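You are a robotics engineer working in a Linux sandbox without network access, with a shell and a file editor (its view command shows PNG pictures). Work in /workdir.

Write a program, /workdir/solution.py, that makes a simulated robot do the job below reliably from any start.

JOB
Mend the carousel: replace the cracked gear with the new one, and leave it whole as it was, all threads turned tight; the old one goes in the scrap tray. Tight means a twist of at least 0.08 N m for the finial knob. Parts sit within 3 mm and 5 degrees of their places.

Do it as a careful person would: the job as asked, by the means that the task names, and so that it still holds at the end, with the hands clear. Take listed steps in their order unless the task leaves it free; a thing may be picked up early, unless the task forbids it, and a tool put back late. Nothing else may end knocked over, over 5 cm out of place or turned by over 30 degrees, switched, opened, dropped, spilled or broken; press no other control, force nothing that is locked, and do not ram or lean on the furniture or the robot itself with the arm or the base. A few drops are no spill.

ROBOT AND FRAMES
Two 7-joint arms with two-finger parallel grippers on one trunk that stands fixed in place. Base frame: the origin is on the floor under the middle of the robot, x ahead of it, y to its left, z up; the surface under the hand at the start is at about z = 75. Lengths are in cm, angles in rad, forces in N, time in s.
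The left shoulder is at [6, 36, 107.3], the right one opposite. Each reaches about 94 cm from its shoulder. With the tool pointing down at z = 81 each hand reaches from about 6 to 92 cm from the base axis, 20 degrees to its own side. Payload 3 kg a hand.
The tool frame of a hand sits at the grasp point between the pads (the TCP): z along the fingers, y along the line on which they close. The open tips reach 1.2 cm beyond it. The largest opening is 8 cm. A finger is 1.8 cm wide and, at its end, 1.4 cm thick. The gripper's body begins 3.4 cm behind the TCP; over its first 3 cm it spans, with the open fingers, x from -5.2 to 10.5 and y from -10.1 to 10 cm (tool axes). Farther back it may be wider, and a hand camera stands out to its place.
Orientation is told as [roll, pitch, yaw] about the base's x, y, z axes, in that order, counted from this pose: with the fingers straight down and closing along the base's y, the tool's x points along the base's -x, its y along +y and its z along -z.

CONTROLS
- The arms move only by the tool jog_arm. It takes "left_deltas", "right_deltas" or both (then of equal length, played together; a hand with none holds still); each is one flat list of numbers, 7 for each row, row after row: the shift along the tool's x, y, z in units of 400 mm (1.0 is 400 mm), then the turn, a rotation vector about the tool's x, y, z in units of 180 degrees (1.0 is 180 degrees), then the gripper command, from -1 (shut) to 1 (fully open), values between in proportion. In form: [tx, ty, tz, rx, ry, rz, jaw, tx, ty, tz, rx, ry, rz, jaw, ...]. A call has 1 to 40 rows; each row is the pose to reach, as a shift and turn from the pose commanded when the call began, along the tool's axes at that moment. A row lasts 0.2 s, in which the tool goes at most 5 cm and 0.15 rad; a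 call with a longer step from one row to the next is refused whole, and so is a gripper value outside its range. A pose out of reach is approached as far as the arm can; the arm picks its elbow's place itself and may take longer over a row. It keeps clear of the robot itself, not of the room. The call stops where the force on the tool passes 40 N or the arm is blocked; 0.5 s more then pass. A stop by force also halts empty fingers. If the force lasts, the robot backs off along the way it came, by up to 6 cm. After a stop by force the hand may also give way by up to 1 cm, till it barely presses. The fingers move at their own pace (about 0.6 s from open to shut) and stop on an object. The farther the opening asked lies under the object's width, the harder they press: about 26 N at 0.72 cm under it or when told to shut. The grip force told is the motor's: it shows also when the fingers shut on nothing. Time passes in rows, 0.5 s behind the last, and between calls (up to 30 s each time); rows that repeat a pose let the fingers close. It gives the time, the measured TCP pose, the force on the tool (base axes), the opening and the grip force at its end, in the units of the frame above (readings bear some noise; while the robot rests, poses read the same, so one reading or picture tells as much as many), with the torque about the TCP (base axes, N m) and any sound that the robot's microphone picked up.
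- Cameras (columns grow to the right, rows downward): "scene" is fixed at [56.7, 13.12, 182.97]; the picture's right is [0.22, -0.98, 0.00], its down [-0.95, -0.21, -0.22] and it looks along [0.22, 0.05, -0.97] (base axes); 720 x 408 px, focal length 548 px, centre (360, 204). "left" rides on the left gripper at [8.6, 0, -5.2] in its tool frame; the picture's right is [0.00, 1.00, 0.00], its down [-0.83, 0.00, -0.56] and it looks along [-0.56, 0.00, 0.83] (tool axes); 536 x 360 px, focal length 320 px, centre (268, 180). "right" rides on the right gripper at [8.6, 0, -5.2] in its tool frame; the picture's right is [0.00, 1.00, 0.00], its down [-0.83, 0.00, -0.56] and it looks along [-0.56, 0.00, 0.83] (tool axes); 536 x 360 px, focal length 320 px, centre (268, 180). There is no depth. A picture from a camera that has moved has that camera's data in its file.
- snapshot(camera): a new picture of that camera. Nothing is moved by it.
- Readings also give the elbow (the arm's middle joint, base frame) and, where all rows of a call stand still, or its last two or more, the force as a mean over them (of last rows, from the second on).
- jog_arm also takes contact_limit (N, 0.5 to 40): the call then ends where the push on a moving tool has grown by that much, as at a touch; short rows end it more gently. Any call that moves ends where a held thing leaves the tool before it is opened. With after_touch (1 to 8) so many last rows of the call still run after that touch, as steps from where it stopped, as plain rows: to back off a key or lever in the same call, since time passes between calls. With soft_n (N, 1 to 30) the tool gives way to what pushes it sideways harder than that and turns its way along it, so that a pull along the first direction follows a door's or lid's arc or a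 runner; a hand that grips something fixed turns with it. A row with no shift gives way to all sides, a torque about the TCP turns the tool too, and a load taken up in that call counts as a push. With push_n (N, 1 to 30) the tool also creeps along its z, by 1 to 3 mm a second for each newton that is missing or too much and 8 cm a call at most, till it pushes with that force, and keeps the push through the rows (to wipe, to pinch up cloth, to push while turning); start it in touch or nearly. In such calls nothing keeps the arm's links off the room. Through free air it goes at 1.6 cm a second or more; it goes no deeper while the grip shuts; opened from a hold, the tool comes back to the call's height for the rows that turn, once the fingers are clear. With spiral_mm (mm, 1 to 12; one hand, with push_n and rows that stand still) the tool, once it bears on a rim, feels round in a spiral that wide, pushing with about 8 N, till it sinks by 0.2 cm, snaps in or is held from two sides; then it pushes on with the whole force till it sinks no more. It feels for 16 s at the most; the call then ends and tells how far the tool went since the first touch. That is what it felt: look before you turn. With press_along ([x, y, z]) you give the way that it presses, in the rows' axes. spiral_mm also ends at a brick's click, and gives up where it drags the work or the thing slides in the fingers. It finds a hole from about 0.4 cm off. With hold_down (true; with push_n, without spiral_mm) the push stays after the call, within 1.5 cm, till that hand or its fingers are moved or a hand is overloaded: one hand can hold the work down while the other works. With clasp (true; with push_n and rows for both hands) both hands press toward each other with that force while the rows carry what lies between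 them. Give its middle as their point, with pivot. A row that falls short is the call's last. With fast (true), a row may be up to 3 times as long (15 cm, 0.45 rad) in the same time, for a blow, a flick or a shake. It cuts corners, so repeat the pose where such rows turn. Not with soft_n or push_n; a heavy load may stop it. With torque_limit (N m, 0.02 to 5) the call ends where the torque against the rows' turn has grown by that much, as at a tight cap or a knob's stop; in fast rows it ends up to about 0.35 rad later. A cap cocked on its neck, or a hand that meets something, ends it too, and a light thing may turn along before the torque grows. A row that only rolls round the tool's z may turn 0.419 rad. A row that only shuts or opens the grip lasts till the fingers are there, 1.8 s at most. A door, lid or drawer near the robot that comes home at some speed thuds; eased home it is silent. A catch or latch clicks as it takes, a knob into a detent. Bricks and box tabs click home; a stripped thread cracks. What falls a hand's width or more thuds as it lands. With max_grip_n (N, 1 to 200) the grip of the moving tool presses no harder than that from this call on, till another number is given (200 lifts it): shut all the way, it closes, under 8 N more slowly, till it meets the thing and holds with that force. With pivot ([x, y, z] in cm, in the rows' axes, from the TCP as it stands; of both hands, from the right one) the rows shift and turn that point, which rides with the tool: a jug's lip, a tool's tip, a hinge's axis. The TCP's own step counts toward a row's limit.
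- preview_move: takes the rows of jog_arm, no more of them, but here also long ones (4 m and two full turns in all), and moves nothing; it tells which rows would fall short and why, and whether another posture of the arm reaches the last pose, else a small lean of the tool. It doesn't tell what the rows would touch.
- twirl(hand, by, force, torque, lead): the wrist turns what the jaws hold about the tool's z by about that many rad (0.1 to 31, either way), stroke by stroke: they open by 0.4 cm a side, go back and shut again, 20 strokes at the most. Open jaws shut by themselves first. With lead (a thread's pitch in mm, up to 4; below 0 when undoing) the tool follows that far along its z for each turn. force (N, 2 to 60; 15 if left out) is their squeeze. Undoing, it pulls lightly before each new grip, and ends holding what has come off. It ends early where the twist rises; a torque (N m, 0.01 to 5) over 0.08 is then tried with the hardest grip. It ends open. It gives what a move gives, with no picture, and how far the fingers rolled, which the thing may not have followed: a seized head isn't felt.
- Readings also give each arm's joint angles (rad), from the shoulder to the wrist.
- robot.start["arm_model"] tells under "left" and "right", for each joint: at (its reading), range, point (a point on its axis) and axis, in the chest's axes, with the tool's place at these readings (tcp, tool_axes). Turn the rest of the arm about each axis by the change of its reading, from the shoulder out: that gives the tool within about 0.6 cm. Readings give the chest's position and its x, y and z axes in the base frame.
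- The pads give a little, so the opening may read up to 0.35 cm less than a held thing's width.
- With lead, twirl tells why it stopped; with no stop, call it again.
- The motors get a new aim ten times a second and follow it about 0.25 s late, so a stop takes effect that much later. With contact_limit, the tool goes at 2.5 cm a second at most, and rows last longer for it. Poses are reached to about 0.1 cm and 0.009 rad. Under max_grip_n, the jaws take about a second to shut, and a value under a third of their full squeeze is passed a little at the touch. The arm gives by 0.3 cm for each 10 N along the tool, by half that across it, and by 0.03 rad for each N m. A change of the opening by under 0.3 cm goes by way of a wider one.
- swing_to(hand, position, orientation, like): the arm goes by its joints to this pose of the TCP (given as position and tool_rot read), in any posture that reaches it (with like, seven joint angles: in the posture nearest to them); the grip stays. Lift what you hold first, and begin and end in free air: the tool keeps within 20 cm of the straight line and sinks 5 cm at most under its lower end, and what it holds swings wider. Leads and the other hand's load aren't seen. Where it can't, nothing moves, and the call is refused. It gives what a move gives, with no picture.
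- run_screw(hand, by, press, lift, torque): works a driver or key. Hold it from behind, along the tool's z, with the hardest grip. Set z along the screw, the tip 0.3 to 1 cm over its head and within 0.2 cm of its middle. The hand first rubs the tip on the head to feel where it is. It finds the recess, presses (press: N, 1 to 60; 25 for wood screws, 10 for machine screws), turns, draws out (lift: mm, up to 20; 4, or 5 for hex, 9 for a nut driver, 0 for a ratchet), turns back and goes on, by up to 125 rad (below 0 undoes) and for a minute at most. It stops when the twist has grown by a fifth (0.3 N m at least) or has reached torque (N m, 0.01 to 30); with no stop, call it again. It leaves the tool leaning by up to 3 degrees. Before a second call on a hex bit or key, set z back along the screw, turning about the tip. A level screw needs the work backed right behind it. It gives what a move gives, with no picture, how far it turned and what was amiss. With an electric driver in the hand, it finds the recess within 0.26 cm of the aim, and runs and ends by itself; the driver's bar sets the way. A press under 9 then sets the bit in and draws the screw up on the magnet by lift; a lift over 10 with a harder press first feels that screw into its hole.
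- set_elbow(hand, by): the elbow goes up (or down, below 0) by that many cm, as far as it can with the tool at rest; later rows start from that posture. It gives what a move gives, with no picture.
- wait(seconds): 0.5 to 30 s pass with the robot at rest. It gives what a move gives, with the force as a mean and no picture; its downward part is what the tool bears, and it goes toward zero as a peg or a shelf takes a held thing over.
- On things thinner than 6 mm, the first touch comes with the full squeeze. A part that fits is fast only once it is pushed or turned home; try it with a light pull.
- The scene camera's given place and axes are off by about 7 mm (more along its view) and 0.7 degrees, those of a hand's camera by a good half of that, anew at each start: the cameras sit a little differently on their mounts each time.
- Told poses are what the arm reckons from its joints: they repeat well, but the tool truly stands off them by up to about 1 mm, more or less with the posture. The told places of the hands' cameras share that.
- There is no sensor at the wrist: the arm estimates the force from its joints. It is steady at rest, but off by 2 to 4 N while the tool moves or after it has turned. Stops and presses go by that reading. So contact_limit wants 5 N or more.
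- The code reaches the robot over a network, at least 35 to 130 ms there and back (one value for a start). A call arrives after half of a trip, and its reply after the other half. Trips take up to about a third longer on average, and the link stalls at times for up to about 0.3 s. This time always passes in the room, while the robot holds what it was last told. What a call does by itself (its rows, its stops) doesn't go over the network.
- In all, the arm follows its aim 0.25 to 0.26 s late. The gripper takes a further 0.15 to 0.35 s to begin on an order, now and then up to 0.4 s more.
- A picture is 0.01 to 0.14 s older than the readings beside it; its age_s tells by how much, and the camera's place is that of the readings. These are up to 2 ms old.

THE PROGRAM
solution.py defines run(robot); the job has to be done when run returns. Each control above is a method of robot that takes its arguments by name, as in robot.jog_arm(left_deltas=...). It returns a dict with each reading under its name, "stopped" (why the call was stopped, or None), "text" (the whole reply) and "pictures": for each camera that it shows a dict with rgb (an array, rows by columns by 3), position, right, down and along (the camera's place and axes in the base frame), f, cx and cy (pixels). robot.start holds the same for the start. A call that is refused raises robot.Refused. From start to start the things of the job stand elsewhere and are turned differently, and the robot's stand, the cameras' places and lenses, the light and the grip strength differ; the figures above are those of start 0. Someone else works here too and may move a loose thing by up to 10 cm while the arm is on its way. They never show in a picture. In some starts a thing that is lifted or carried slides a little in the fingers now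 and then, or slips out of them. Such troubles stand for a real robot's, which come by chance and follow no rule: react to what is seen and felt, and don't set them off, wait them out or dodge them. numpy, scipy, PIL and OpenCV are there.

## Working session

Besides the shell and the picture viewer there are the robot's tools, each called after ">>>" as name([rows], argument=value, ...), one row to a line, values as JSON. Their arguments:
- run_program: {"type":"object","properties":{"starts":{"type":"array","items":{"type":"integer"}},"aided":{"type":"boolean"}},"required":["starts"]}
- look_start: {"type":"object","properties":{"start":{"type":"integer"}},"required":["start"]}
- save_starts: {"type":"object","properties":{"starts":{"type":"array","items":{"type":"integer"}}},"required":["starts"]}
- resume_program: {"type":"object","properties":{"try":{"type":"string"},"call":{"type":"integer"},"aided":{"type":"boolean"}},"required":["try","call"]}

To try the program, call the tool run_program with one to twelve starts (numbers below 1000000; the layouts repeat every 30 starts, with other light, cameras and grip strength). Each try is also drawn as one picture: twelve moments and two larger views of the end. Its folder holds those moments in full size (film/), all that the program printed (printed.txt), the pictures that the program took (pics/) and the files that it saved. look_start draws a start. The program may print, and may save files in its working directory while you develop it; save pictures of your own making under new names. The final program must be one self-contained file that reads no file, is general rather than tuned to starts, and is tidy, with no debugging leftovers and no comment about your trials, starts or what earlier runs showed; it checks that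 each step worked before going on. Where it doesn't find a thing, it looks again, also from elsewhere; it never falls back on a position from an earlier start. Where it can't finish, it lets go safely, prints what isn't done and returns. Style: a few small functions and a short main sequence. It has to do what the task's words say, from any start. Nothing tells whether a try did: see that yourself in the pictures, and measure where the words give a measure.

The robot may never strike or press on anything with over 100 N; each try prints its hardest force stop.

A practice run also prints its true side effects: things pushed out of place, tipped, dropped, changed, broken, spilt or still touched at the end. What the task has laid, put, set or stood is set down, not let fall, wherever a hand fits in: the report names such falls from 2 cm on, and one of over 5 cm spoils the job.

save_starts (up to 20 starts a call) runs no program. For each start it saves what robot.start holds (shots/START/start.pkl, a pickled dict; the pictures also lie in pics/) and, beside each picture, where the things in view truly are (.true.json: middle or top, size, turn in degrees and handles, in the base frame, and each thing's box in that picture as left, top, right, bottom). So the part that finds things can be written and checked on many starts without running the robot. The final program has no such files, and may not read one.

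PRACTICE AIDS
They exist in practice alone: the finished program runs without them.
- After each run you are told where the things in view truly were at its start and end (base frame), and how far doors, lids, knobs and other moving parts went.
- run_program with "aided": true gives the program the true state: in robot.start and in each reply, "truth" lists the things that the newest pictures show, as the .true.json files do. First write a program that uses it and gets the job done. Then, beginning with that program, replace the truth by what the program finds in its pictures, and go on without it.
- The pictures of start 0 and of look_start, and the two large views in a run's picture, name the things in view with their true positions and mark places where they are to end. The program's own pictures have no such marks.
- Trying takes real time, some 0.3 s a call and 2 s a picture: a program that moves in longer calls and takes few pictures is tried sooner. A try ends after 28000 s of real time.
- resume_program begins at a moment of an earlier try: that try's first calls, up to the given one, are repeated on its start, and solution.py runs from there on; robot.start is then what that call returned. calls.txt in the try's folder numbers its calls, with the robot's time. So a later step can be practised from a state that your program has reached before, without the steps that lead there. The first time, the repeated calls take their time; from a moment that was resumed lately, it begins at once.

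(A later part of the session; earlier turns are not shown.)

```bash
cd /workdir && cat dev.py dev_truth.py lg.sh dv.py; cat tab.txt; tail -30 runs/024_start0/printed.txt | cut -c1-250
```

```text
# ================= development wrapper =================
import pickle as _pk, sys as _sys, time as _time, traceback as _tb
np.set_printoptions(suppress=True, precision=2, linewidth=200)
_NAMES={'base':'carousel base','cracked gear':'cracked gear','new gear':'new gear','green gear':'green gear','lid':'base lid','platform':'car platform','canopy':'striped canopy','finial':'finial knob','tray':'scrap tray'}
class _Dev:
    truth={}; n=0; t=0; bench=None; seen={}
def _who():
    f=_sys._getframe(2); out=[]; part=None
    while f and f.f_code.co_name not in ('run',):
        if f.f_code.co_name not in ('jog','<listcomp>','<genexpr>','call'): out.append(f.f_code.co_name)
        if part is None and isinstance(f.f_locals.get('part'),Part): part=f.f_locals['part']
        f=f.f_back
    return '<'.join(out[:4]),part
def _true(part):
    for k,t in _Dev.truth.items():
        if k==_NAMES[part.name] or (part.name=='green gear' and 'gear' in k and k not in ('new gear','cracked gear')): return t
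def _ts(part):
    t=part and _true(part)
    return f"{part.name} true {t['centre'][:2]} foot {t['foot_top_z'][0]} y{t['yaw']:.0f} t{t['tilt']}" if t else ''
class _Robot:
    def __init__(s,r): s.r=r; s.start=r.start; s.Refused=r.Refused
    def __getattr__(s,name):
        def call(**kw):
            who,part=_who(); _Dev.n+=1
            try: o=getattr(s.r,name)(**kw)
            except s.r.Refused as e: print(f'#{_Dev.n} REFUSED',who,e); raise
            if name=='snapshot':
                _Dev.truth={t['name']:t for t in o.get('truth',[]) if 'centre' in t}
                b=_Dev.bench; h=b.hand; pic=dict(o['pictures'][kw['camera']]); del pic['rgb']
                _pk.dump(dict(pic=pic,truth=_Dev.truth,who=who,part=part and part.name,side=kw['camera'],mount=h.mount.copy(),table=b.table,pos=h.position,quat=h.frame.as_quat(),gap=h.gap,
                    things={p.name:(None if p.position is None else p.position.copy(),p.yaw) for p in b.things},stack=[p.name for p in b.stack]),open(f'v{_Dev.n:03d}.pkl','wb'))
                print(f'#{_Dev.n} snap {who} {_ts(part)} | {_ts(b.base)}')
            elif 'time' in o and name!='wait':
                side=kw.get('hand') or ('left' if 'left_deltas' in kw else 'right')
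                extra=[x[:200] for x in o['text'].split('\n') if not x.startswith(('left_','right_','left joints','right joints','chest','time','stops so','stopped'))]
                print(f"#{_Dev.n} t{o['time']} {side[0]} {who} p{np.array(o[side+'_position'])} F{np.array(o[side+'_ft_force'])} gap {o[side+'_finger_gap']} g{o[side+'_grasp_force']} q{np.array(o[side+'_joint angles']).round(1)}",'STOP '+o['stopped'].split(';')[0][:150] if o['stopped'] else '',extra or '')
            return o
        return call
_fit=fit
def fit(part,views,*a,**k):
    r=_fit(part,views,*a,**k); t=_true(part)
    print('   fit',part.name,r[0][:3],'d',r[0][:3]-part.position,'ang',np.degrees(r[0][3:6]).round(1),'share %.2f'%r[2],*(['err',r[0][:2]-t['centre'][:2]] if t else []),*(['mount',r[1][:3],np.degrees(r[1][3:])] if r[1].any() else []))
    return r
_init=Bench.__init__
def _init2(s,*a): _init(s,*a); _Dev.bench=s
Bench.__init__=_init2
_run=run
def run(robot):
    try: _run(_Robot(robot))
    except Exception: print(_tb.format_exc())
    print(' '*2500)
def spot(part,view):
    t=_true(part)
    return t and np.r_[t['centre'][:2],t['foot_top_z'][0]]
# usage: lg.sh dir [pattern]
sed 's/F\[[^]]*\]//; s/ q\[[^]]*\]//; s/view<//; s/^\(#[0-9]* t[0-9.]* .\) move</\1 /' runs/$1/printed.txt | tr -s ' ' | grep -E "${2:-.}" | cut -c1-${W:-200}
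"""dev helpers: load logged views"""
import pickle, glob, os, re, sys, numpy as np, cv2, importlib
import core
from core import *
np.set_printoptions(suppress=True, precision=2, linewidth=200)
NAMES={'base':'carousel base','cracked gear':'cracked gear','new gear':'new gear','green gear':'green drive gear','lid':'base lid','platform':'car platform','canopy':'striped canopy','finial':'finial knob','tray':'scrap tray'}
class R:
    start=pickle.load(open('/workdir/shots/0/start.pkl','rb'))
def bench(): return core.Bench(R)
def parts(): return {p.name:p for p in bench().things}
def meta(f):
    o=pickle.load(open(f,'rb')); o['f']=f; o['n']=int(re.search(r'v(\d+)\.pkl',f)[1]); o['dir']=os.path.dirname(f); o['tag']=o['dir'].replace('runs/','').replace('_start','_')+'#%d'%o['n']; return o
def rgb(o):
    k=sorted(glob.glob(o['dir']+'/v[0-9][0-9][0-9].pkl')).index(o['f'])
    fs=sorted((f for f in glob.glob(o['dir']+'/pics/*.png') if '/000_' not in f),key=lambda f:int(os.path.basename(f).split('_')[0]))
    return cv2.imread(fs[k])[...,::-1].copy()
def metas(pat): return [meta(f) for f in sorted(glob.glob(f'runs/{pat}/v[0-9][0-9][0-9].pkl'))]
def view(o):
    h=bench().left; h.mount=o['mount'].copy(); h.position=o['pos']; h.frame=Rotation.from_quat(o['quat']); h.gap=o['gap']
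    return core.View(dict(o['pic'],rgb=rgb(o)),h)
def true(o,name):
    t=o['truth'].get(NAMES[name]); return None if t is None else np.r_[t['centre'][:2],t['foot_top_z'][0]]
def sheet(ims,cols,out='pics/a.png'):
    ims=list(ims)
    while len(ims)%cols: ims.append(ims[0]*0)
    cv2.imwrite(out,np.vstack([np.hstack(ims[i:i+cols]) for i in range(0,len(ims),cols)])[...,::-1])
def crop(o,c,w,size=300,pts=(),label=None,img=None):
    s=size/w; M=np.array([[s,0,size/2-s*c[0]],[0,s,size/2-s*c[1]]])
    im=cv2.warpAffine(rgb(o) if img is None else img,M,(size,size),flags=cv2.INTER_CUBIC)
    for P,col in pts:
        for p in P:
            if np.isfinite(p).all(): cv2.circle(im,tuple(int(round(x)) for x in M@[p[0],p[1],1]),1,col,-1)
    cv2.putText(im,label or o['tag'],(3,12),0,.4,(255,255,0),1); return im
def whole(o,sc=.5,img=None,label=None):
    im=cv2.resize((rgb(o) if img is None else img),None,fx=sc,fy=sc,interpolation=cv2.INTER_AREA); cv2.putText(im,label or o['tag'],(3,12),0,.4,(255,255,0),1); return im
0 L [56.54, 36.97, 110.14] R [63.78, -16.93, 106.19] cam [ 56.7   13.12 182.97] 547.8 320.0 [-0.01, -0.01, 107.3]
      carousel base [75.5, 21.3, 82.2] [11.6, 11.6, 14.3] -57.0 [75.0, 89.3]
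      base lid [75.5, 21.3, 78.6] [11.6, 11.6, 2.0] -57.0 [77.6, 79.6]
      car platform [75.5, 21.3, 82.8] [12.0, 12.0, 6.1] -57.0 [79.7, 85.8]
      striped canopy [75.5, 21.3, 86.5] [12.4, 12.4, 4.2] -57.0 [84.4, 88.6]
      new gear [70.8, 35.1, 75.9] [3.1, 3.1, 1.8] -169.0 [75.0, 76.8]
      finial knob [75.5, 21.3, 89.8] [2.4, 2.4, 2.1] -57.0 [88.7, 90.8]
      scrap tray [81.7, -6.0, 76.5] [13.0, 10.0, 3.0] -65.0 [75.0, 78.0]
1 L [48.29, 33.63, 110.96] R [51.56, -11.5, 112.23] cam [ 55.69 127.19 168.87] 560.5 320.0 [0.0, -0.0, 107.32]
      carousel base [84.8, 22.1, 82.2] [11.6, 11.6, 14.3] -122.0 [75.0, 89.3]
      base lid [84.8, 22.1, 78.6] [11.6, 11.6, 2.0] -122.0 [77.6, 79.6]
      car platform [84.8, 22.1, 82.8] [12.0, 12.0, 6.1] -122.0 [79.7, 85.8]
      striped canopy [84.8, 22.1, 86.5] [12.4, 12.4, 4.2] -122.0 [84.4, 88.6]
      new gear [71.6, 44.0, 75.9] [3.1, 3.1, 1.8] -139.0 [75.0, 76.8]
      finial knob [84.8, 22.1, 89.8] [2.4, 2.4, 2.1] -122.0 [88.7, 90.8]
2 L [60.52, 22.18, 106.13] R [54.16, -23.25, 112.89] cam [ 18.57 -63.03 108.82] 540.2 320.0 [0.0, -0.01, 107.29]
      carousel base [69.0, 5.4, 82.2] [11.6, 11.6, 14.3] -135.0 [75.0, 89.3]
      base lid [69.0, 5.4, 78.6] [11.6, 11.6, 2.0] -135.0 [77.6, 79.6]
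      car platform [69.0, 5.4, 82.8] [12.0, 12.0, 6.1] -135.0 [79.7, 85.8]
      striped canopy [69.0, 5.4, 86.5] [12.4, 12.4, 4.2] -135.0 [84.4, 88.6]
      new gear [81.1, 4.2, 75.9] [3.1, 3.1, 1.8] -137.0 [75.0, 76.8]
      finial knob [69.0, 5.4, 89.8] [2.4, 2.4, 2.1] -135.0 [88.7, 90.8]
      leaflet [97.3, 21.9, 88.3] [42.0, 19.3, 26.5] -92.0 [75.0, 101.5]
      scrap tray [73.8, -14.6, 76.5] [13.0, 10.0, 3.0] -82.0 [75.0, 78.0]
3 L [53.92, 31.31, 111.24] R [56.22, -24.95, 110.33] cam [ 45.8   98.11 174.68] 560.5 320.0 [0.01, 0.01, 107.3]
      carousel base [78.9, 9.5, 82.2] [11.6, 11.6, 14.3] -71.0 [75.0, 89.3]
      base lid [78.9, 9.5, 78.6] [11.6, 11.6, 2.0] -71.0 [77.6, 79.6]
      car platform [78.9, 9.5, 82.8] [12.0, 12.0, 6.1] -71.0 [79.7, 85.8]
      striped canopy [78.9, 9.5, 86.5] [12.4, 12.4, 4.2] -71.0 [84.4, 88.6]
      new gear [84.3, 31.1, 75.9] [3.1, 3.1, 1.8] -112.0 [75.0, 76.8]
      finial knob [78.9, 9.5, 89.8] [2.4, 2.4, 2.1] -71.0 [88.7, 90.8]
4 L [41.16, 34.36, 113.62] R [64.89, -17.81, 106.37] cam [ 54.01  86.76 159.01] 560.5 320.0 [0.01, -0.01, 107.31]
      carousel base [83.5, 19.8, 82.2] [11.6, 11.6, 14.3] -138.0 [75.0, 89.3]
      base lid [83.5, 19.8, 78.6] [11.6, 11.6, 2.0] -138.0 [77.6, 79.6]
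      car platform [83.5, 19.8, 82.8] [12.0, 12.0, 6.1] -138.0 [79.7, 85.8]
      striped canopy [83.5, 19.8, 86.5] [12.4, 12.4, 4.2] -138.0 [84.4, 88.6]
      new gear [85.2, 37.2, 75.9] [3.1, 3.1, 1.8] -119.0 [75.0, 76.8]
      finial knob [83.5, 19.8, 89.8] [2.4, 2.4, 2.1] -138.0 [88.7, 90.8]
      scrap tray [70.4, -6.0, 76.5] [13.0, 10.0, 3.0] -118.0 [75.0, 78.0]
5 L [54.53, 42.98, 113.66] R [49.91, -12.4, 110.7] cam [ 11.23 -83.29 119.21] 560.5 320.0 [-0.02, -0.0, 107.28]
      carousel base [78.7, 18.8, 82.2] [11.6, 11.6, 14.3] -96.0 [75.0, 89.3]
      base lid [78.7, 18.8, 78.6] [11.6, 11.6, 2.0] -96.0 [77.6, 79.6]
      car platform [78.7, 18.8, 82.8] [12.0, 12.0, 6.1] -96.0 [79.7, 85.8]
      striped canopy [78.7, 18.8, 86.5] [12.4, 12.4, 4.2] -96.0 [84.4, 88.6]
      new gear [73.1, 31.7, 75.9] [3.1, 3.1, 1.8] 76.0 [75.0, 76.8]
      finial knob [78.7, 18.8, 89.8] [2.4, 2.4, 2.1] -96.0 [88.7, 90.8]
6 L [43.38, 30.39, 114.88] R [62.48, -19.96, 108.49] cam [-14.48 137.39 181.77] 560.5 320.0 [-0.02, -0.01, 107.31]
      carousel base [80.0, 13.8, 82.2] [11.6, 11.6, 14.3] -66.0 [75.0, 89.3]
      base lid [80.0, 13.8, 78.6] [11.6, 11.6, 2.0] -66.0 [77.6, 79.6]
      car platform [80.0, 13.8, 82.8] [12.0, 12.0, 6.1] -66.0 [79.7, 85.8]
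      striped canopy [80.0, 13.8, 86.5] [12.4, 12.4, 4.2] -66.0 [84.4, 88.6]
      new gear [69.3, 30.0, 75.9] [3.1, 3.1, 1.8] 167.0 [75.0, 76.8]
      finial knob [80.0, 13.8, 89.8] [2.4, 2.4, 2.1] -66.0 [88.7, 90.8]
      scrap tray [75.1, -12.2, 76.5] [13.0, 10.0, 3.0] -115.0 [75.0, 78.0]
7 L [47.35, 33.28, 110.08] R [66.08, -14.78, 116.51] cam [ 51.41 116.39 157.76] 560.5 320.0 [-0.01, -0.0, 107.32]
      carousel base [74.7, 20.0, 82.2] [11.6, 11.6, 14.3] -97.0 [75.0, 89.3]
      base lid [74.7, 20.0, 78.6] [11.6, 11.6, 2.0] -97.0 [77.6, 79.6]
      car platform [74.7, 20.0, 82.8] [12.0, 12.0, 6.1] -97.0 [79.7, 85.8]
      striped canopy [74.7, 20.0, 86.5] [12.4, 12.4, 4.2] -97.0 [84.4, 88.6]
      new gear [72.7, -1.1, 75.9] [3.1, 3.1, 1.8] -72.0 [75.0, 76.8]
      finial knob [74.7, 20.0, 89.8] [2.4, 2.4, 2.1] -97.0 [88.7, 90.8]
8 L [54.29, 25.01, 106.78] R [60.62, -22.27, 106.5] cam [  0.27 -89.72 130.07] 560.5 320.0 [-0.01, -0.0, 107.3]
      carousel base [75.4, 0.6, 82.2] [11.6, 11.6, 14.3] -152.0 [75.0, 89.3]
      base lid [75.4, 0.6, 78.6] [11.6, 11.6, 2.0] -152.0 [77.6, 79.6]
      car platform [75.4, 0.6, 82.8] [12.0, 12.0, 6.1] -152.0 [79.7, 85.8]
      striped canopy [75.4, 0.6, 86.5] [12.4, 12.4, 4.2] -152.0 [84.4, 88.6]
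      new gear [77.0, 14.1, 75.9] [3.1, 3.1, 1.8] 146.0 [75.0, 76.8]
      finial knob [75.4, 0.6, 89.8] [2.4, 2.4, 2.1] -152.0 [88.7, 90.8]
      scrap tray [74.8, -21.4, 76.5] [13.0, 10.0, 3.0] -115.0 [75.0, 78.0]
9 L [53.62, 41.2, 107.44] R [52.59, -15.17, 108.7] cam [  2.16 108.89 118.44] 560.5 320.0 [-0.0, -0.0, 107.3]
      carousel base [68.8, 16.8, 82.2] [11.6, 11.6, 14.3] -126.0 [75.0, 89.3]
      base lid [68.8, 16.8, 78.6] [11.6, 11.6, 2.0] -126.0 [77.6, 79.6]
      car platform [68.8, 16.8, 82.8] [12.0, 12.0, 6.1] -126.0 [79.7, 85.8]
      striped canopy [68.8, 16.8, 86.5] [12.4, 12.4, 4.2] -126.0 [84.4, 88.6]
      new gear [74.4, -2.1, 75.9] [3.1, 3.1, 1.8] 7.0 [75.0, 76.8]
      finial knob [68.8, 16.8, 89.8] [2.4, 2.4, 2.1] -126.0 [88.7, 90.8]
      scrap tray [79.3, -14.8, 76.5] [13.0, 10.0, 3.0] -115.0 [75.0, 78.0]
10 L [45.8, 31.09, 113.37] R [53.89, -20.23, 107.8] cam [-16.28  65.83 154.54] 560.5 320.0 [0.01, 0.0, 107.29]
      carousel base [77.0, 12.3, 82.2] [11.6, 11.6, 14.3] -82.0 [75.0, 89.3]
      base lid [77.0, 12.3, 78.6] [11.6, 11.6, 2.0] -82.0 [77.6, 79.6]
      car platform [77.0, 12.3, 82.8] [12.0, 12.0, 6.1] -82.0 [79.7, 85.8]
      striped canopy [77.0, 12.3, 86.5] [12.4, 12.4, 4.2] -82.0 [84.4, 88.6]
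      new gear [76.2, 27.8, 75.9] [3.1, 3.1, 1.8] 39.0 [75.0, 76.8]
      finial knob [77.0, 12.3, 89.8] [2.4, 2.4, 2.1] -82.0 [88.7, 90.8]
      scrap tray [75.5, -13.0, 76.5] [13.0, 10.0, 3.0] -118.0 [75.0, 78.0]
11 L [53.05, 38.35, 108.55] R [40.87, -3.11, 108.66] cam [ 40.7  -58.71 117.32] 497.8 320.0 [-0.01, -0.01, 107.32]
      carousel base [71.6, 21.9, 82.2] [11.6, 11.6, 14.3] -59.0 [75.0, 89.3]
      base lid [71.6, 21.9, 78.6] [11.6, 11.6, 2.0] -59.0 [77.6, 79.6]
      car platform [71.6, 21.9, 82.8] [12.0, 12.0, 6.1] -59.0 [79.7, 85.8]
      striped canopy [71.6, 21.9, 86.5] [12.4, 12.4, 4.2] -59.0 [84.4, 88.6]
      new gear [67.9, 35.4, 75.9] [3.1, 3.1, 1.8] 22.0 [75.0, 76.8]
      finial knob [71.6, 21.9, 89.8] [2.4, 2.4, 2.1] -59.0 [88.7, 90.8]
12 L [56.76, 40.47, 109.81] R [63.31, -4.2, 113.7] cam [  0.39 -73.76 119.8 ] 560.5 320.0 [-0.0, 0.01, 107.29]
      carousel base [80.9, 28.7, 82.2] [11.6, 11.6, 14.3] -67.0 [75.0, 89.3]
      base lid [80.9, 28.7, 78.6] [11.6, 11.6, 2.0] -67.0 [77.6, 79.6]
      car platform [80.9, 28.7, 82.8] [12.0, 12.0, 6.1] -67.0 [79.7, 85.8]
      striped canopy [80.9, 28.7, 86.5] [12.4, 12.4, 4.2] -67.0 [84.4, 88.6]
      new gear [69.9, 15.9, 75.9] [3.1, 3.1, 1.8] 174.0 [75.0, 76.8]
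      finial knob [80.9, 28.7, 89.8] [2.4, 2.4, 2.1] -67.0 [88.7, 90.8]
      scrap tray [79.2, -5.8, 76.5] [13.0, 10.0, 3.0] -64.0 [75.0, 78.0]
13 L [55.93, 25.67, 112.45] R [55.35, -13.32, 113.16] cam [ 43.89 114.86 155.32] 560.5 320.0 [-0.01, 0.0, 107.31]
      carousel base [80.9, 10.0, 82.2] [11.6, 11.6, 14.3] -101.0 [75.0, 89.3]
      base lid [80.9, 10.0, 78.6] [11.6, 11.6, 2.0] -101.0 [77.6, 79.6]
      car platform [80.9, 10.0, 82.8] [12.0, 12.0, 6.1] -101.0 [79.7, 85.8]
      striped canopy [80.9, 10.0, 86.5] [12.4, 12.4, 4.2] -101.0 [84.4, 88.6]
      new gear [84.0, 23.1, 75.9] [3.1, 3.1, 1.8] 90.0 [75.0, 76.8]
      finial knob [80.9, 10.0, 89.8] [2.4, 2.4, 2.1] -101.0 [88.7, 90.8]
14 L [41.08, 36.15, 112.25] R [52.64, -4.82, 114.11] cam [   6.67 -101.98  189.06] 560.5 320.0 [0.01, -0.01, 107.31]
      carousel base [74.8, 20.9, 82.2] [11.6, 11.6, 14.3] -48.0 [75.0, 89.3]
      base lid [74.8, 20.9, 78.6] [11.6, 11.6, 2.0] -48.0 [77.6, 79.6]
      car platform [74.8, 20.9, 82.8] [12.0, 12.0, 6.1] -48.0 [79.7, 85.8]
      striped canopy [74.8, 20.9, 86.5] [12.4, 12.4, 4.2] -48.0 [84.4, 88.6]
      new gear [87.8, 18.8, 75.9] [3.1, 3.1, 1.8] -109.0 [75.0, 76.8]
      finial knob [74.8, 20.9, 89.8] [2.4, 2.4, 2.1] -48.0 [88.7, 90.8]
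      scrap tray [74.4, -6.0, 76.5] [13.0, 10.0, 3.0] -87.0 [75.0, 78.0]
15 L [39.45, 34.37, 112.49] R [57.34, 0.39, 108.24] cam [  7.21 -74.44 121.27] 560.5 320.0 [-0.0, 0.01, 107.29]
      carousel base [77.6, 28.7, 82.2] [11.6, 11.6, 14.3] -20.0 [75.0, 89.3]
      base lid [77.6, 28.7, 78.6] [11.6, 11.6, 2.0] -20.0 [77.6, 79.6]
      car platform [77.6, 28.7, 82.8] [12.0, 12.0, 6.1] -20.0 [79.7, 85.8]
      striped canopy [77.6, 28.7, 86.5] [12.4, 12.4, 4.2] -20.0 [84.4, 88.6]
      new gear [78.2, 46.5, 75.9] [3.1, 3.1, 1.8] -143.0 [75.0, 76.8]
      finial knob [77.6, 28.7, 89.8] [2.4, 2.4, 2.1] -20.0 [88.7, 90.8]
      scrap tray [83.8, 5.5, 76.5] [13.0, 10.0, 3.0] -100.0 [75.0, 78.0]
16 L [45.79, 28.97, 111.89] R [53.19, -11.71, 109.42] cam [ 56.33 -61.45 121.44] 507.2 320.0 [-0.01, -0.01, 107.3]
      carousel base [81.1, 23.4, 82.2] [11.6, 11.6, 14.3] -67.0 [75.0, 89.3]
      base lid [81.1, 23.4, 78.6] [11.6, 11.6, 2.0] -67.0 [77.6, 79.6]
      car platform [81.1, 23.4, 82.8] [12.0, 12.0, 6.1] -67.0 [79.7, 85.8]
      striped canopy [81.1, 23.4, 86.5] [12.4, 12.4, 4.2] -67.0 [84.4, 88.6]
      new gear [74.0, 34.4, 75.9] [3.1, 3.1, 1.8] -85.0 [75.0, 76.8]
      finial knob [81.1, 23.4, 89.8] [2.4, 2.4, 2.1] -67.0 [88.7, 90.8]
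      scrap tray [71.8, 3.0, 76.5] [13.0, 10.0, 3.0] -64.0 [75.0, 78.0]
17 L [44.59, 26.65, 113.37] R [63.83, -24.21, 109.93] cam [  1.29 112.35 140.71] 560.5 320.0 [0.01, 0.01, 107.3]
      carousel base [73.7, 7.8, 82.2] [11.6, 11.6, 14.3] -111.0 [75.0, 89.3]
      base lid [73.7, 7.8, 78.6] [11.6, 11.6, 2.0] -111.0 [77.6, 79.6]
      car platform [73.7, 7.8, 82.8] [12.0, 12.0, 6.1] -111.0 [79.7, 85.8]
      striped canopy [73.7, 7.8, 86.5] [12.4, 12.4, 4.2] -111.0 [84.4, 88.6]
      new gear [80.8, 20.0, 75.9] [3.1, 3.1, 1.8] -8.0 [75.0, 76.8]
      finial knob [73.7, 7.8, 89.8] [2.4, 2.4, 2.1] -111.0 [88.7, 90.8]
      scrap tray [76.0, -9.8, 76.5] [13.0, 10.0, 3.0] -62.0 [75.0, 78.0]
18 L [48.03, 34.38, 112.61] R [56.39, -13.64, 111.84] cam [ 52.28 -67.92 117.1 ] 469.6 320.0 [-0.0, 0.01, 107.3]
      carousel base [70.1, 17.9, 82.2] [11.6, 11.6, 14.3] -54.0 [75.0, 89.3]
      base lid [70.1, 17.9, 78.6] [11.6, 11.6, 2.0] -54.0 [77.6, 79.6]
      car platform [70.1, 17.9, 82.8] [12.0, 12.0, 6.1] -54.0 [79.7, 85.8]
      striped canopy [70.1, 17.9, 86.5] [12.4, 12.4, 4.2] -54.0 [84.4, 88.6]
      new gear [83.1, 12.9, 75.9] [3.1, 3.1, 1.8] -124.0 [75.0, 76.8]
      finial knob [70.1, 17.9, 89.8] [2.4, 2.4, 2.1] -54.0 [88.7, 90.8]
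      scrap tray [78.3, -11.4, 76.5] [13.0, 10.0, 3.0] -101.0 [75.0, 78.0]
19 L [58.47, 34.37, 114.34] R [50.24, -16.92, 114.63] cam [ 12.76 -52.34 111.02] 518.2 320.0 [0.01, -0.0, 107.3]
      carousel base [79.5, 7.9, 82.2] [11.6, 11.6, 14.3] -109.0 [75.0, 89.3]
      base lid [79.5, 7.9, 78.6] [11.6, 11.6, 2.0] -109.0 [77.6, 79.6]
      car platform [79.5, 7.9, 82.8] [12.0, 12.0, 6.1] -109.0 [79.7, 85.8]
      striped canopy [79.5, 7.9, 86.5] [12.4, 12.4, 4.2] -109.0 [84.4, 88.6]
      new gear [87.0, -7.7, 75.9] [3.1, 3.1, 1.8] -175.0 [75.0, 76.8]
      finial knob [79.5, 7.9, 89.8] [2.4, 2.4, 2.1] -109.0 [88.7, 90.8]
      scrap tray [70.7, -13.5, 76.5] [13.0, 10.0, 3.0] -78.0 [75.0, 78.0]
20 L [45.72, 32.53, 105.68] R [49.87, -14.3, 108.96] cam [ -5.65 -74.27 129.4 ] 560.5 320.0 [-0.01, 0.0, 107.3]
      carousel base [71.5, 17.0, 82.2] [11.6, 11.6, 14.3] -67.0 [75.0, 89.3]
      base lid [71.5, 17.0, 78.6] [11.6, 11.6, 2.0] -67.0 [77.6, 79.6]
      car platform [71.5, 17.0, 82.8] [12.0, 12.0, 6.1] -67.0 [79.7, 85.8]
      striped canopy [71.5, 17.0, 86.5] [12.4, 12.4, 4.2] -67.0 [84.4, 88.6]
      new gear [74.6, 34.7, 75.9] [3.1, 3.1, 1.8] 174.0 [75.0, 76.8]
      finial knob [71.5, 17.0, 89.8] [2.4, 2.4, 2.1] -67.0 [88.7, 90.8]
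      scrap tray [78.7, -7.4, 76.5] [13.0, 10.0, 3.0] -61.0 [75.0, 78.0]
21 L [49.9, 36.02, 110.39] R [54.34, -17.1, 111.46] cam [ 14.31 -89.25 117.49] 560.5 320.0 [-0.0, 0.01, 107.3]
      carousel base [74.2, 14.7, 82.2] [11.6, 11.6, 14.3] -81.0 [75.0, 89.3]
      base lid [74.2, 14.7, 78.6] [11.6, 11.6, 2.0] -81.0 [77.6, 79.6]
      car platform [74.2, 14.7, 82.8] [12.0, 12.0, 6.1] -81.0 [79.7, 85.8]
      striped canopy [74.2, 14.7, 86.5] [12.4, 12.4, 4.2] -81.0 [84.4, 88.6]
      new gear [68.9, 25.3, 75.9] [3.1, 3.1, 1.8] 167.0 [75.0, 76.8]
      finial knob [74.2, 14.7, 89.8] [2.4, 2.4, 2.1] -81.0 [88.7, 90.8]
      scrap tray [70.6, -9.0, 76.5] [13.0, 10.0, 3.0] 79.0 [75.0, 78.0]
22 L [47.2, 26.81, 110.94] R [53.15, -16.09, 105.83] cam [ -1.81  94.33 166.1 ] 560.5 320.0 [0.01, -0.01, 107.3]
      carousel base [78.7, 16.2, 82.2] [11.6, 11.6, 14.3] -57.0 [75.0, 89.3]
      base lid [78.7, 16.2, 78.6] [11.6, 11.6, 2.0] -57.0 [77.6, 79.6]
      car platform [78.7, 16.2, 82.8] [12.0, 12.0, 6.1] -57.0 [79.7, 85.8]
      striped canopy [78.7, 16.2, 86.5] [12.4, 12.4, 4.2] -57.0 [84.4, 88.6]
      new gear [83.8, 31.7, 75.9] [3.1, 3.1, 1.8] 37.0 [75.0, 76.8]
      finial knob [78.7, 16.2, 89.8] [2.4, 2.4, 2.1] -57.0 [88.7, 90.8]
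      scrap tray [72.7, -7.2, 76.5] [13.0, 10.0, 3.0] -78.0 [75.0, 78.0]
23 L [53.39, 37.6, 105.84] R [61.86, -11.28, 108.21] cam [ 15.65  84.1  116.63] 560.5 320.0 [0.01, 0.0, 107.29]
      carousel base [80.1, 19.9, 82.2] [11.6, 11.6, 14.3] 180.0 [75.0, 89.3]
      base lid [80.1, 19.9, 78.6] [11.6, 11.6, 2.0] 180.0 [77.6, 79.6]
      car platform [80.1, 19.9, 82.8] [12.0, 12.0, 6.1] 180.0 [79.7, 85.8]
      striped canopy [80.1, 19.9, 86.5] [12.4, 12.4, 4.2] 180.0 [84.4, 88.6]
      new gear [81.1, 35.3, 75.9] [3.1, 3.1, 1.8] 111.0 [75.0, 76.8]
      finial knob [80.1, 19.9, 89.8] [2.4, 2.4, 2.1] 180.0 [88.7, 90.8]
      scrap tray [73.3, -9.3, 76.5] [13.0, 10.0, 3.0] -53.0 [75.0, 78.0]
24 L [49.85, 26.15, 108.88] R [59.14, -18.14, 106.09] cam [ 37.78  87.15 170.77] 560.5 320.0 [-0.01, 0.0, 107.31]
      carousel base [81.0, 11.3, 82.2] [11.6, 11.6, 14.3] -129.0 [75.0, 89.3]
      base lid [81.0, 11.3, 78.6] [11.6, 11.6, 2.0] -129.0 [77.6, 79.6]
      car platform [81.0, 11.3, 82.8] [12.0, 12.0, 6.1] -129.0 [79.7, 85.8]
      striped canopy [81.0, 11.3, 86.5] [12.4, 12.4, 4.2] -129.0 [84.4, 88.6]
      new gear [71.0, 29.4, 75.9] [3.1, 3.1, 1.8] 144.0 [75.0, 76.8]
      finial knob [81.0, 11.3, 89.8] [2.4, 2.4, 2.1] -129.0 [88.7, 90.8]
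      scrap tray [78.0, -20.3, 76.5] [13.0, 10.0, 3.0] -76.0 [75.0, 78.0]
25 L [43.55, 30.9, 109.05] R [60.6, -16.93, 109.56] cam [ 19.61 -97.   123.29] 560.5 320.0 [0.01, -0.0, 107.31]
      carousel base [75.0, 15.1, 82.2] [11.6, 11.6, 14.3] -130.0 [75.0, 89.3]
      base lid [75.0, 15.1, 78.6] [11.6, 11.6, 2.0] -130.0 [77.6, 79.6]
      car platform [75.0, 15.1, 82.8] [12.0, 12.0, 6.1] -130.0 [79.7, 85.8]
      striped canopy [75.0, 15.1, 86.5] [12.4, 12.4, 4.2] -130.0 [84.4, 88.6]
      new gear [72.5, 29.7, 75.9] [3.1, 3.1, 1.8] -104.0 [75.0, 76.8]
      finial knob [75.0, 15.1, 89.8] [2.4, 2.4, 2.1] -130.0 [88.7, 90.8]
      scrap tray [83.2, -11.8, 76.5] [13.0, 10.0, 3.0] -91.0 [75.0, 78.0]
26 L [47.72, 31.73, 107.48] R [55.12, -12.15, 115.76] cam [ 39.55 -86.59 155.58] 560.5 320.0 [0.01, 0.01, 107.28]
      carousel base [79.1, 10.1, 82.2] [11.6, 11.6, 14.3] -57.0 [75.0, 89.3]
      base lid [79.1, 10.1, 78.6] [11.6, 11.6, 2.0] -57.0 [77.6, 79.6]
      car platform [79.1, 10.1, 82.8] [12.0, 12.0, 6.1] -57.0 [79.7, 85.8]
      striped canopy [79.1, 10.1, 86.5] [12.4, 12.4, 4.2] -57.0 [84.4, 88.6]
      new gear [64.5, 18.6, 75.9] [3.1, 3.1, 1.8] 170.0 [75.0, 76.8]
      finial knob [79.1, 10.1, 89.8] [2.4, 2.4, 2.1] -57.0 [88.7, 90.8]
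27 L [43.33, 43.93, 113.97] R [48.51, 0.13, 111.7] cam [ 45.68 -92.36 134.12] 560.5 320.0 [-0.01, 0.0, 107.3]
      carousel base [67.9, 26.0, 82.2] [11.6, 11.6, 14.3] -43.0 [75.0, 89.3]
      base lid [67.9, 26.0, 78.6] [11.6, 11.6, 2.0] -43.0 [77.6, 79.6]
      car platform [67.9, 26.0, 82.8] [12.0, 12.0, 6.1] -43.0 [79.7, 85.8]
      striped canopy [67.9, 26.0, 86.5] [12.4, 12.4, 4.2] -43.0 [84.4, 88.6]
      new gear [85.7, 18.2, 75.9] [3.1, 3.1, 1.8] -50.0 [75.0, 76.8]
      finial knob [67.9, 26.0, 89.8] [2.4, 2.4, 2.1] -43.0 [88.7, 90.8]
28 L [55.0, 33.69, 116.2] R [64.13, -25.2, 116.05] cam [ 24.4  -64.94 112.61] 514.0 320.0 [0.01, -0.01, 107.31]
      carousel base [71.7, 12.5, 82.2] [11.6, 11.6, 14.3] -88.0 [75.0, 89.3]
      base lid [71.7, 12.5, 78.6] [11.6, 11.6, 2.0] -88.0 [77.6, 79.6]
      car platform [71.7, 12.5, 82.8] [12.0, 12.0, 6.1] -88.0 [79.7, 85.8]
      striped canopy [71.7, 12.5, 86.5] [12.4, 12.4, 4.2] -88.0 [84.4, 88.6]
      new gear [89.2, 16.7, 75.9] [3.1, 3.1, 1.8] 179.0 [75.0, 76.8]
      finial knob [71.7, 12.5, 89.8] [2.4, 2.4, 2.1] -88.0 [88.7, 90.8]
      scrap tray [73.2, -14.1, 76.5] [13.0, 10.0, 3.0] -73.0 [75.0, 78.0]
29 L [50.73, 27.39, 112.01] R [57.08, -14.77, 111.1] cam [ 57.82  91.44 148.61] 491.4 320.0 [0.02, -0.01, 107.3]
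      carousel base [76.3, 10.9, 82.2] [11.6, 11.6, 14.3] -40.0 [75.0, 89.3]
      base lid [76.3, 10.9, 78.6] [11.6, 11.6, 2.0] -40.0 [77.6, 79.6]
      car platform [76.3, 10.9, 82.8] [12.0, 12.0, 6.1] -40.0 [79.7, 85.8]
      striped canopy [76.3, 10.9, 86.5] [12.4, 12.4, 4.2] -40.0 [84.4, 88.6]
      new gear [62.9, 20.9, 75.9] [3.1, 3.1, 1.8] -51.0 [75.0, 76.8]
      finial knob [76.3, 10.9, 89.8] [2.4, 2.4, 2.1] -40.0 [88.7, 90.8]
      scrap tray [73.7, -12.1, 76.5] [13.0, 10.0, 3.0] -128.0 [75.0, 78.0]
{(408, 720, 3)}
  File "solution.py", line 618, in run
    bench.swap_gears()
    ~~~~~~~~~~~~~~~~^^
  File "solution.py", line 595, in swap_gears
    self.put_on(new, self.base.position + pin, PIN_TOP)
    ~~~~~~~~~~~^^^^^^^^^^^^^^^^^^^^^^^^^^^^^^^^^^^^^^^^
  File "solution.py", line 533, in put_on
    goal = self.carry(part, place, self.attitude(hand, part, place))
  File "solution.py", line 501, in carry
    hand.travel(np.r_[part.grasp_point(place, attitude[1])[:2], CARRY_Z], attitude, step=3)
    ~~~~~~~~~~~^^^^^^^^^^^^^^^^^^^^^^^^^^^^^^^^^^^^^^^^^^^^^^^^^^^^^^^^^^^^^^^^^^^^^^^^^^^^
  File "solution.py", line 297, in travel
    self.unfold()
    ~~~~~~~~~~~^^
  File "solution.py", line 288, in unfold
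    self.read(self.robot.swing_to(hand=self.side, position=[70, 34 * self.sign, SURVEY_Z],
              ~~~~~~~~~~~~~~~~~~~^^^^^^^^^^^^^^^^^^^^^^^^^^^^^^^^^^^^^^^^^^^^^^^^^^^^^^^^^
                                  orientation=[0, FLAT, np.pi], like=[0, 0.3, 0, 2.0, 0, 0.2, -np.pi]))
                                  ^^^^^^^^^^^^^^^^^^^^^^^^^^^^^^^^^^^^^^^^^^^^^^^^^^^^^^^^^^^^^^^^^^^^
  File "solution.py", line 654, in call
    try: o=getattr(s.r,name)(**kw)
           ~~~~~~~~~~~~~~~~~^^^^^^
           ~~~~~~~~~~~~^^
Refused: it found no way there; nothing moved

                                                                                                                                                                                                                                                          
```

```bash
cd /workdir && grep -v "^ *$" runs/024_start0/printed.txt | grep -E "^#|fit" | tail -22 | tr -s ' ' | cut -c1-330; echo; for s in 19 2; do echo == $s; grep -n "STOP" runs/024_start$s/printed.txt | grep -v "contact\|touch\|push on" | tr -s ' ' | cut -c1-330; done
```

```text
#211 t347.1 l move<travel<look<locate p[77.8 -4.97 93.53] F[ 0.2 -0.5 -0.8] gap 7.98 g0.1 q[ 0.4 0.8 0.1 1.4 -0.8 0.3 -2.2] 
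#213 snap view<look<locate<swap_gears cracked gear true [81.6, -6.0] foot 75.4 y-116 t0 | base true [75.6, 21.4] foot 75.0 y-55 t0
 fit cracked gear [81.72 -5.99 75.45] d [0.12 0.01 0. ] ang [-61.8 0. 0. ] share 1.00 err [0.12 0.01]
#214 t351.3 l move<travel<look<locate p[66.82 35.15 93.47] F[ 0.3 -0.2 0.3] gap 7.98 g0.1 q[ 0.7 0.5 -0.9 2.3 -1. -0.5 -2. ] 
#216 snap view<look<locate<swap_gears new gear true [70.8, 35.1] foot 75.0 y-169 t0 | base true [75.6, 21.4] foot 75.0 y-55 t0
 fit new gear [70.89 35.17 75.05] d [0.09 0.07 0. ] ang [0. 0. 0.] share 1.00 err [0.09 0.07]
#217 t354.2 l move<travel<look<locate p[71.81 21.8 93.52] F[-0.3 -0.4 -0.5] gap 7.98 g0.0 q[ 0.5 0.5 -0.5 2. -1.1 -0.2 -1.9] 
#219 snap view<look<locate<swap_gears base true [75.6, 21.4] foot 75.0 y-55 t0 | base true [75.6, 21.4] foot 75.0 y-55 t0
 fit base [75.76 21.44 75.05] d [0.16 0.04 0. ] ang [0. 0. 0.] share 1.00 err [0.16 0.04]
#220 t357.1 l move<travel<look<locate p[66.9 35.27 93.53] F[-0.1 -0.1 -0.4] gap 7.98 g0.0 q[ 0.7 0.5 -0.9 2.3 -1.1 -0.5 -2. ] 
#222 snap view<look<locate<grasp new gear true [70.8, 35.1] foot 75.0 y-169 t0 | base true [75.6, 21.4] foot 75.0 y-55 t0
 fit new gear [70.88 35.19 75.05] d [0.08 0.09 0. ] ang [0. 0. 0.] share 1.00 err [0.08 0.09]
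#223 t360.2 l move<travel<grasp<put_on p[70.78 35.25 93.47] F[ 0.7 0.6 -0.5] gap 2.77 g0.1 q[ 0.4 0.7 -0.6 1.6 -2.4 -0.6 -0.6] 
#224 t362.2 l move<grasp<put_on<swap_gears p[70.79 35.18 80.43] F[ 0.2 -0.2 0. ] gap 2.77 g0.0 q[ 0.2 0.8 -0.3 1.6 -2.3 -0.3 -0.8] 
#226 snap view<grasp<put_on<swap_gears new gear true [70.8, 35.1] foot 75.0 y-169 t0 | base true [75.6, 21.4] foot 75.0 y-55 t0
 fit new gear [70.93 35.14 75.05] d [ 0.05 -0.06 0. ] ang [0. 0. 0.] share 0.72 err [0.13 0.04]
#227 t366.1 l move<grasp<put_on<swap_gears p[70.82 35.13 77.07] F[0.5 1.6 0.1] gap 2.77 g0.0 q[ 0.1 0.9 -0.2 1.6 -2.2 -0.2 -0.9] 
#228 t367.3 l jaws<grasp<put_on<swap_gears p[70.83 35.13 77.07] F[0.6 1.4 0.1] gap 1.23 g25.6 q[ 0.1 0.9 -0.2 1.6 -2.2 -0.2 -0.9] 
#229 t370.8 l move<level<carry<put_on p[70.78 35.13 95.5 ] F[-0.8 1.4 -0.2] gap 1.23 g26.0 q[ 0.3 0.6 -0.4 1.5 -2.7 -0.6 -0.3] 
#230 t372.0 l move<travel<carry<put_on p[71.46 32.44 95.48] F[-0.5 1. -0.9] gap 1.23 g26.1 q[ 0.3 0.6 -0.4 1.5 -2.8 -0.6 -0. ] ['left hand out of reach, approached as far as the arm can: row 3 (row 3: joint 5, 6 at its end (1 is at the shoulder); short by 2.9 cm and 0.105 rad)']
#231 t373.0 l move<level<travel<carry p[71.41 32.43 95.75] F[-0.6 1.4 -1. ] gap 1.23 g25.5 q[ 0.4 0.6 -0.4 1.4 -2.8 -0.6 -0. ] ['left hand out of reach, approached as far as the arm can: row 2 (row 2: joint 5, 6 at its end (1 is at the shoulder); short by 2.8 cm and 0.105 rad)']
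#232 REFUSED unfold<travel<carry<put_on it found no way there; nothing moved

== 19
78:#94 t161.7 l twirl<unscrew p[79.41 7.82 91.17] F[-6.7 -2. 2.7] gap 2.36 g12.9 q[ 0.5 1. -0.3 0.9 0.2 1.2 1.7] STOP it has come off its thread and is still held ['fingers rolled: -5.236', 'strokes: 2']
86:#103 t180.2 l move<press<set_down<unscrew p[82.42 22.69 76.32] F[-0.9 -0.1 0.3] gap 2.35 g26.1 q[ 0. 1.2 0.3 1. -0.3 1. -2.2] STOP stopped in row 17 (left hand): the force on the tool changed by as much as was asked 
104:#122 t209.5 l move<press<set_down<take_off p[70.4 28.78 79.29] F[-1.4 -0.5 -0.4] gap 2.31 g26.7 q[ 0.5 0.7 -0.3 1.9 -1.3 0.4 -0.9] STOP stopped in row 17 (left hand): the force on the tool changed by as much as was asked 
122:#141 t241.7 l move<press<set_down<take_off p[90.31 33.58 79.35] F[-0.1 -0.6 1.2] gap 2.35 g27.2 q[-0.2 1.2 0.2 1.2 -0.8 0.1 -2.5] STOP stopped in row 16 (left hand): the force on the tool changed by as much as was asked 
140:#160 t273.3 l move<press<set_down<take_off p[77.97 40.56 77.43] F[-0.4 0.5 -0.1] gap 2.72 g27.3 q[ 0.2 1. -0.5 1.7 -0.8 -0.4 -2.2] STOP stopped in row 17 (left hand): the force on the tool changed by as much as was asked 
158:#179 t305.0 l move<press<set_down<take_off p[88.89 19.99 77.65] F[-0.8 0.5 -0.2] gap 1.72 g26.7 q[ 0.2 1.2 -0. 1.1 -0.9 0.2 -2.1] STOP stopped in row 17 (left hand): the force on the tool changed by as much as was asked 
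186:#210 t346.7 l move<press<set_down<swap_gears p[ 70.68 -13.44 77.48] F[-0.1 0.1 0. ] gap 1.21 g27.2 q[ 0.3 1.2 0.4 1.3 -0.8 0.3 -2.6] STOP stopped in row 16 (left hand): the force on the tool changed by as much as was asked 
219:#246 t403.7 r move<travel<look p[ 56.18 30.2 108.05] F[-1.9 -1.6 0.7] gap 8.01 g0.1 q[ 0.7 0.7 0.3 1.3 -0.9 0.7 -2.1] STOP stopped in row 10 (right hand): the force on the tool passed its limit at 40 N (the readings are from after the stop) ['right hand out of reach, approached as far as the arm can: row 10 (row 10: the arm 
== 2
76:#92 t159.5 l twirl<unscrew p[68.95 5.38 91.22] F[-3.2 -0.3 -0.2] gap 2.34 g14.2 q[ 0.6 0.6 -0.2 1.6 0.2 0.9 1.9] STOP it has come off its thread and is still held ['fingers rolled: -5.411', 'strokes: 2']
84:#101 t179.2 l move<press<set_down<unscrew p[65.56 20. 76.39] F[ 0. -0.7 -0.1] gap 2.31 g27.5 q[-0.1 0.7 0.4 1.9 -0.5 0.6 -3.1] STOP stopped in row 16 (left hand): the force on the tool changed by as much as was asked 
120:#139 t237.3 l move<press<set_down<take_off p[73.39 31.13 79.38] F[2.4 0.2 0.3] gap 2.37 g27.7 q[ 0.8 1. -0.9 1.9 -1.2 -0.2 -1.1] STOP stopped in row 16 (left hand): the force on the tool changed by as much as was asked 
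138:#158 t269.8 l move<press<set_down<take_off p[65.52 42.02 77.51] F[-0.4 0.1 0.5] gap 2.7 g28.5 q[ 0.6 0.8 -0.6 2. -0.7 0.6 -1. ] STOP stopped in row 17 (left hand): the force on the tool changed by as much as was asked 
156:#177 t302.6 l move<press<set_down<take_off p[ 64.05 -24.38 77.59] F[0. 0. 1.6] gap 1.69 g27.8 q[ 0.6 1.2 0.2 1.2 -0.8 0. -2.5] STOP stopped in row 16 (left hand): the force on the tool changed by as much as was asked 
184:#208 t345.5 l move<press<set_down<swap_gears p[ 73.49 -14.37 77.79] F[ 0.2 -0.5 0.1] gap 1.2 g28.2 q[ 0.6 1.2 0.1 1.1 -0.4 0.3 -2.7] STOP stopped in row 14 (left hand): the force on the tool changed by as much as was asked 
210:#237 t389.9 r move<travel<look p[ 56.29 30.39 108.13] F[-3.6 -6.4 -1.7] gap 8.01 g0.0 q[ 0.7 0.7 0.4 1.3 -1. 0.7 -2.1] STOP stopped in row 10 (right hand): the force on the tool passed its limit at 40 N (the readings are from after the stop) ['right hand out of reach, approached as far as the arm can: row 10 (row 10: the arm
```

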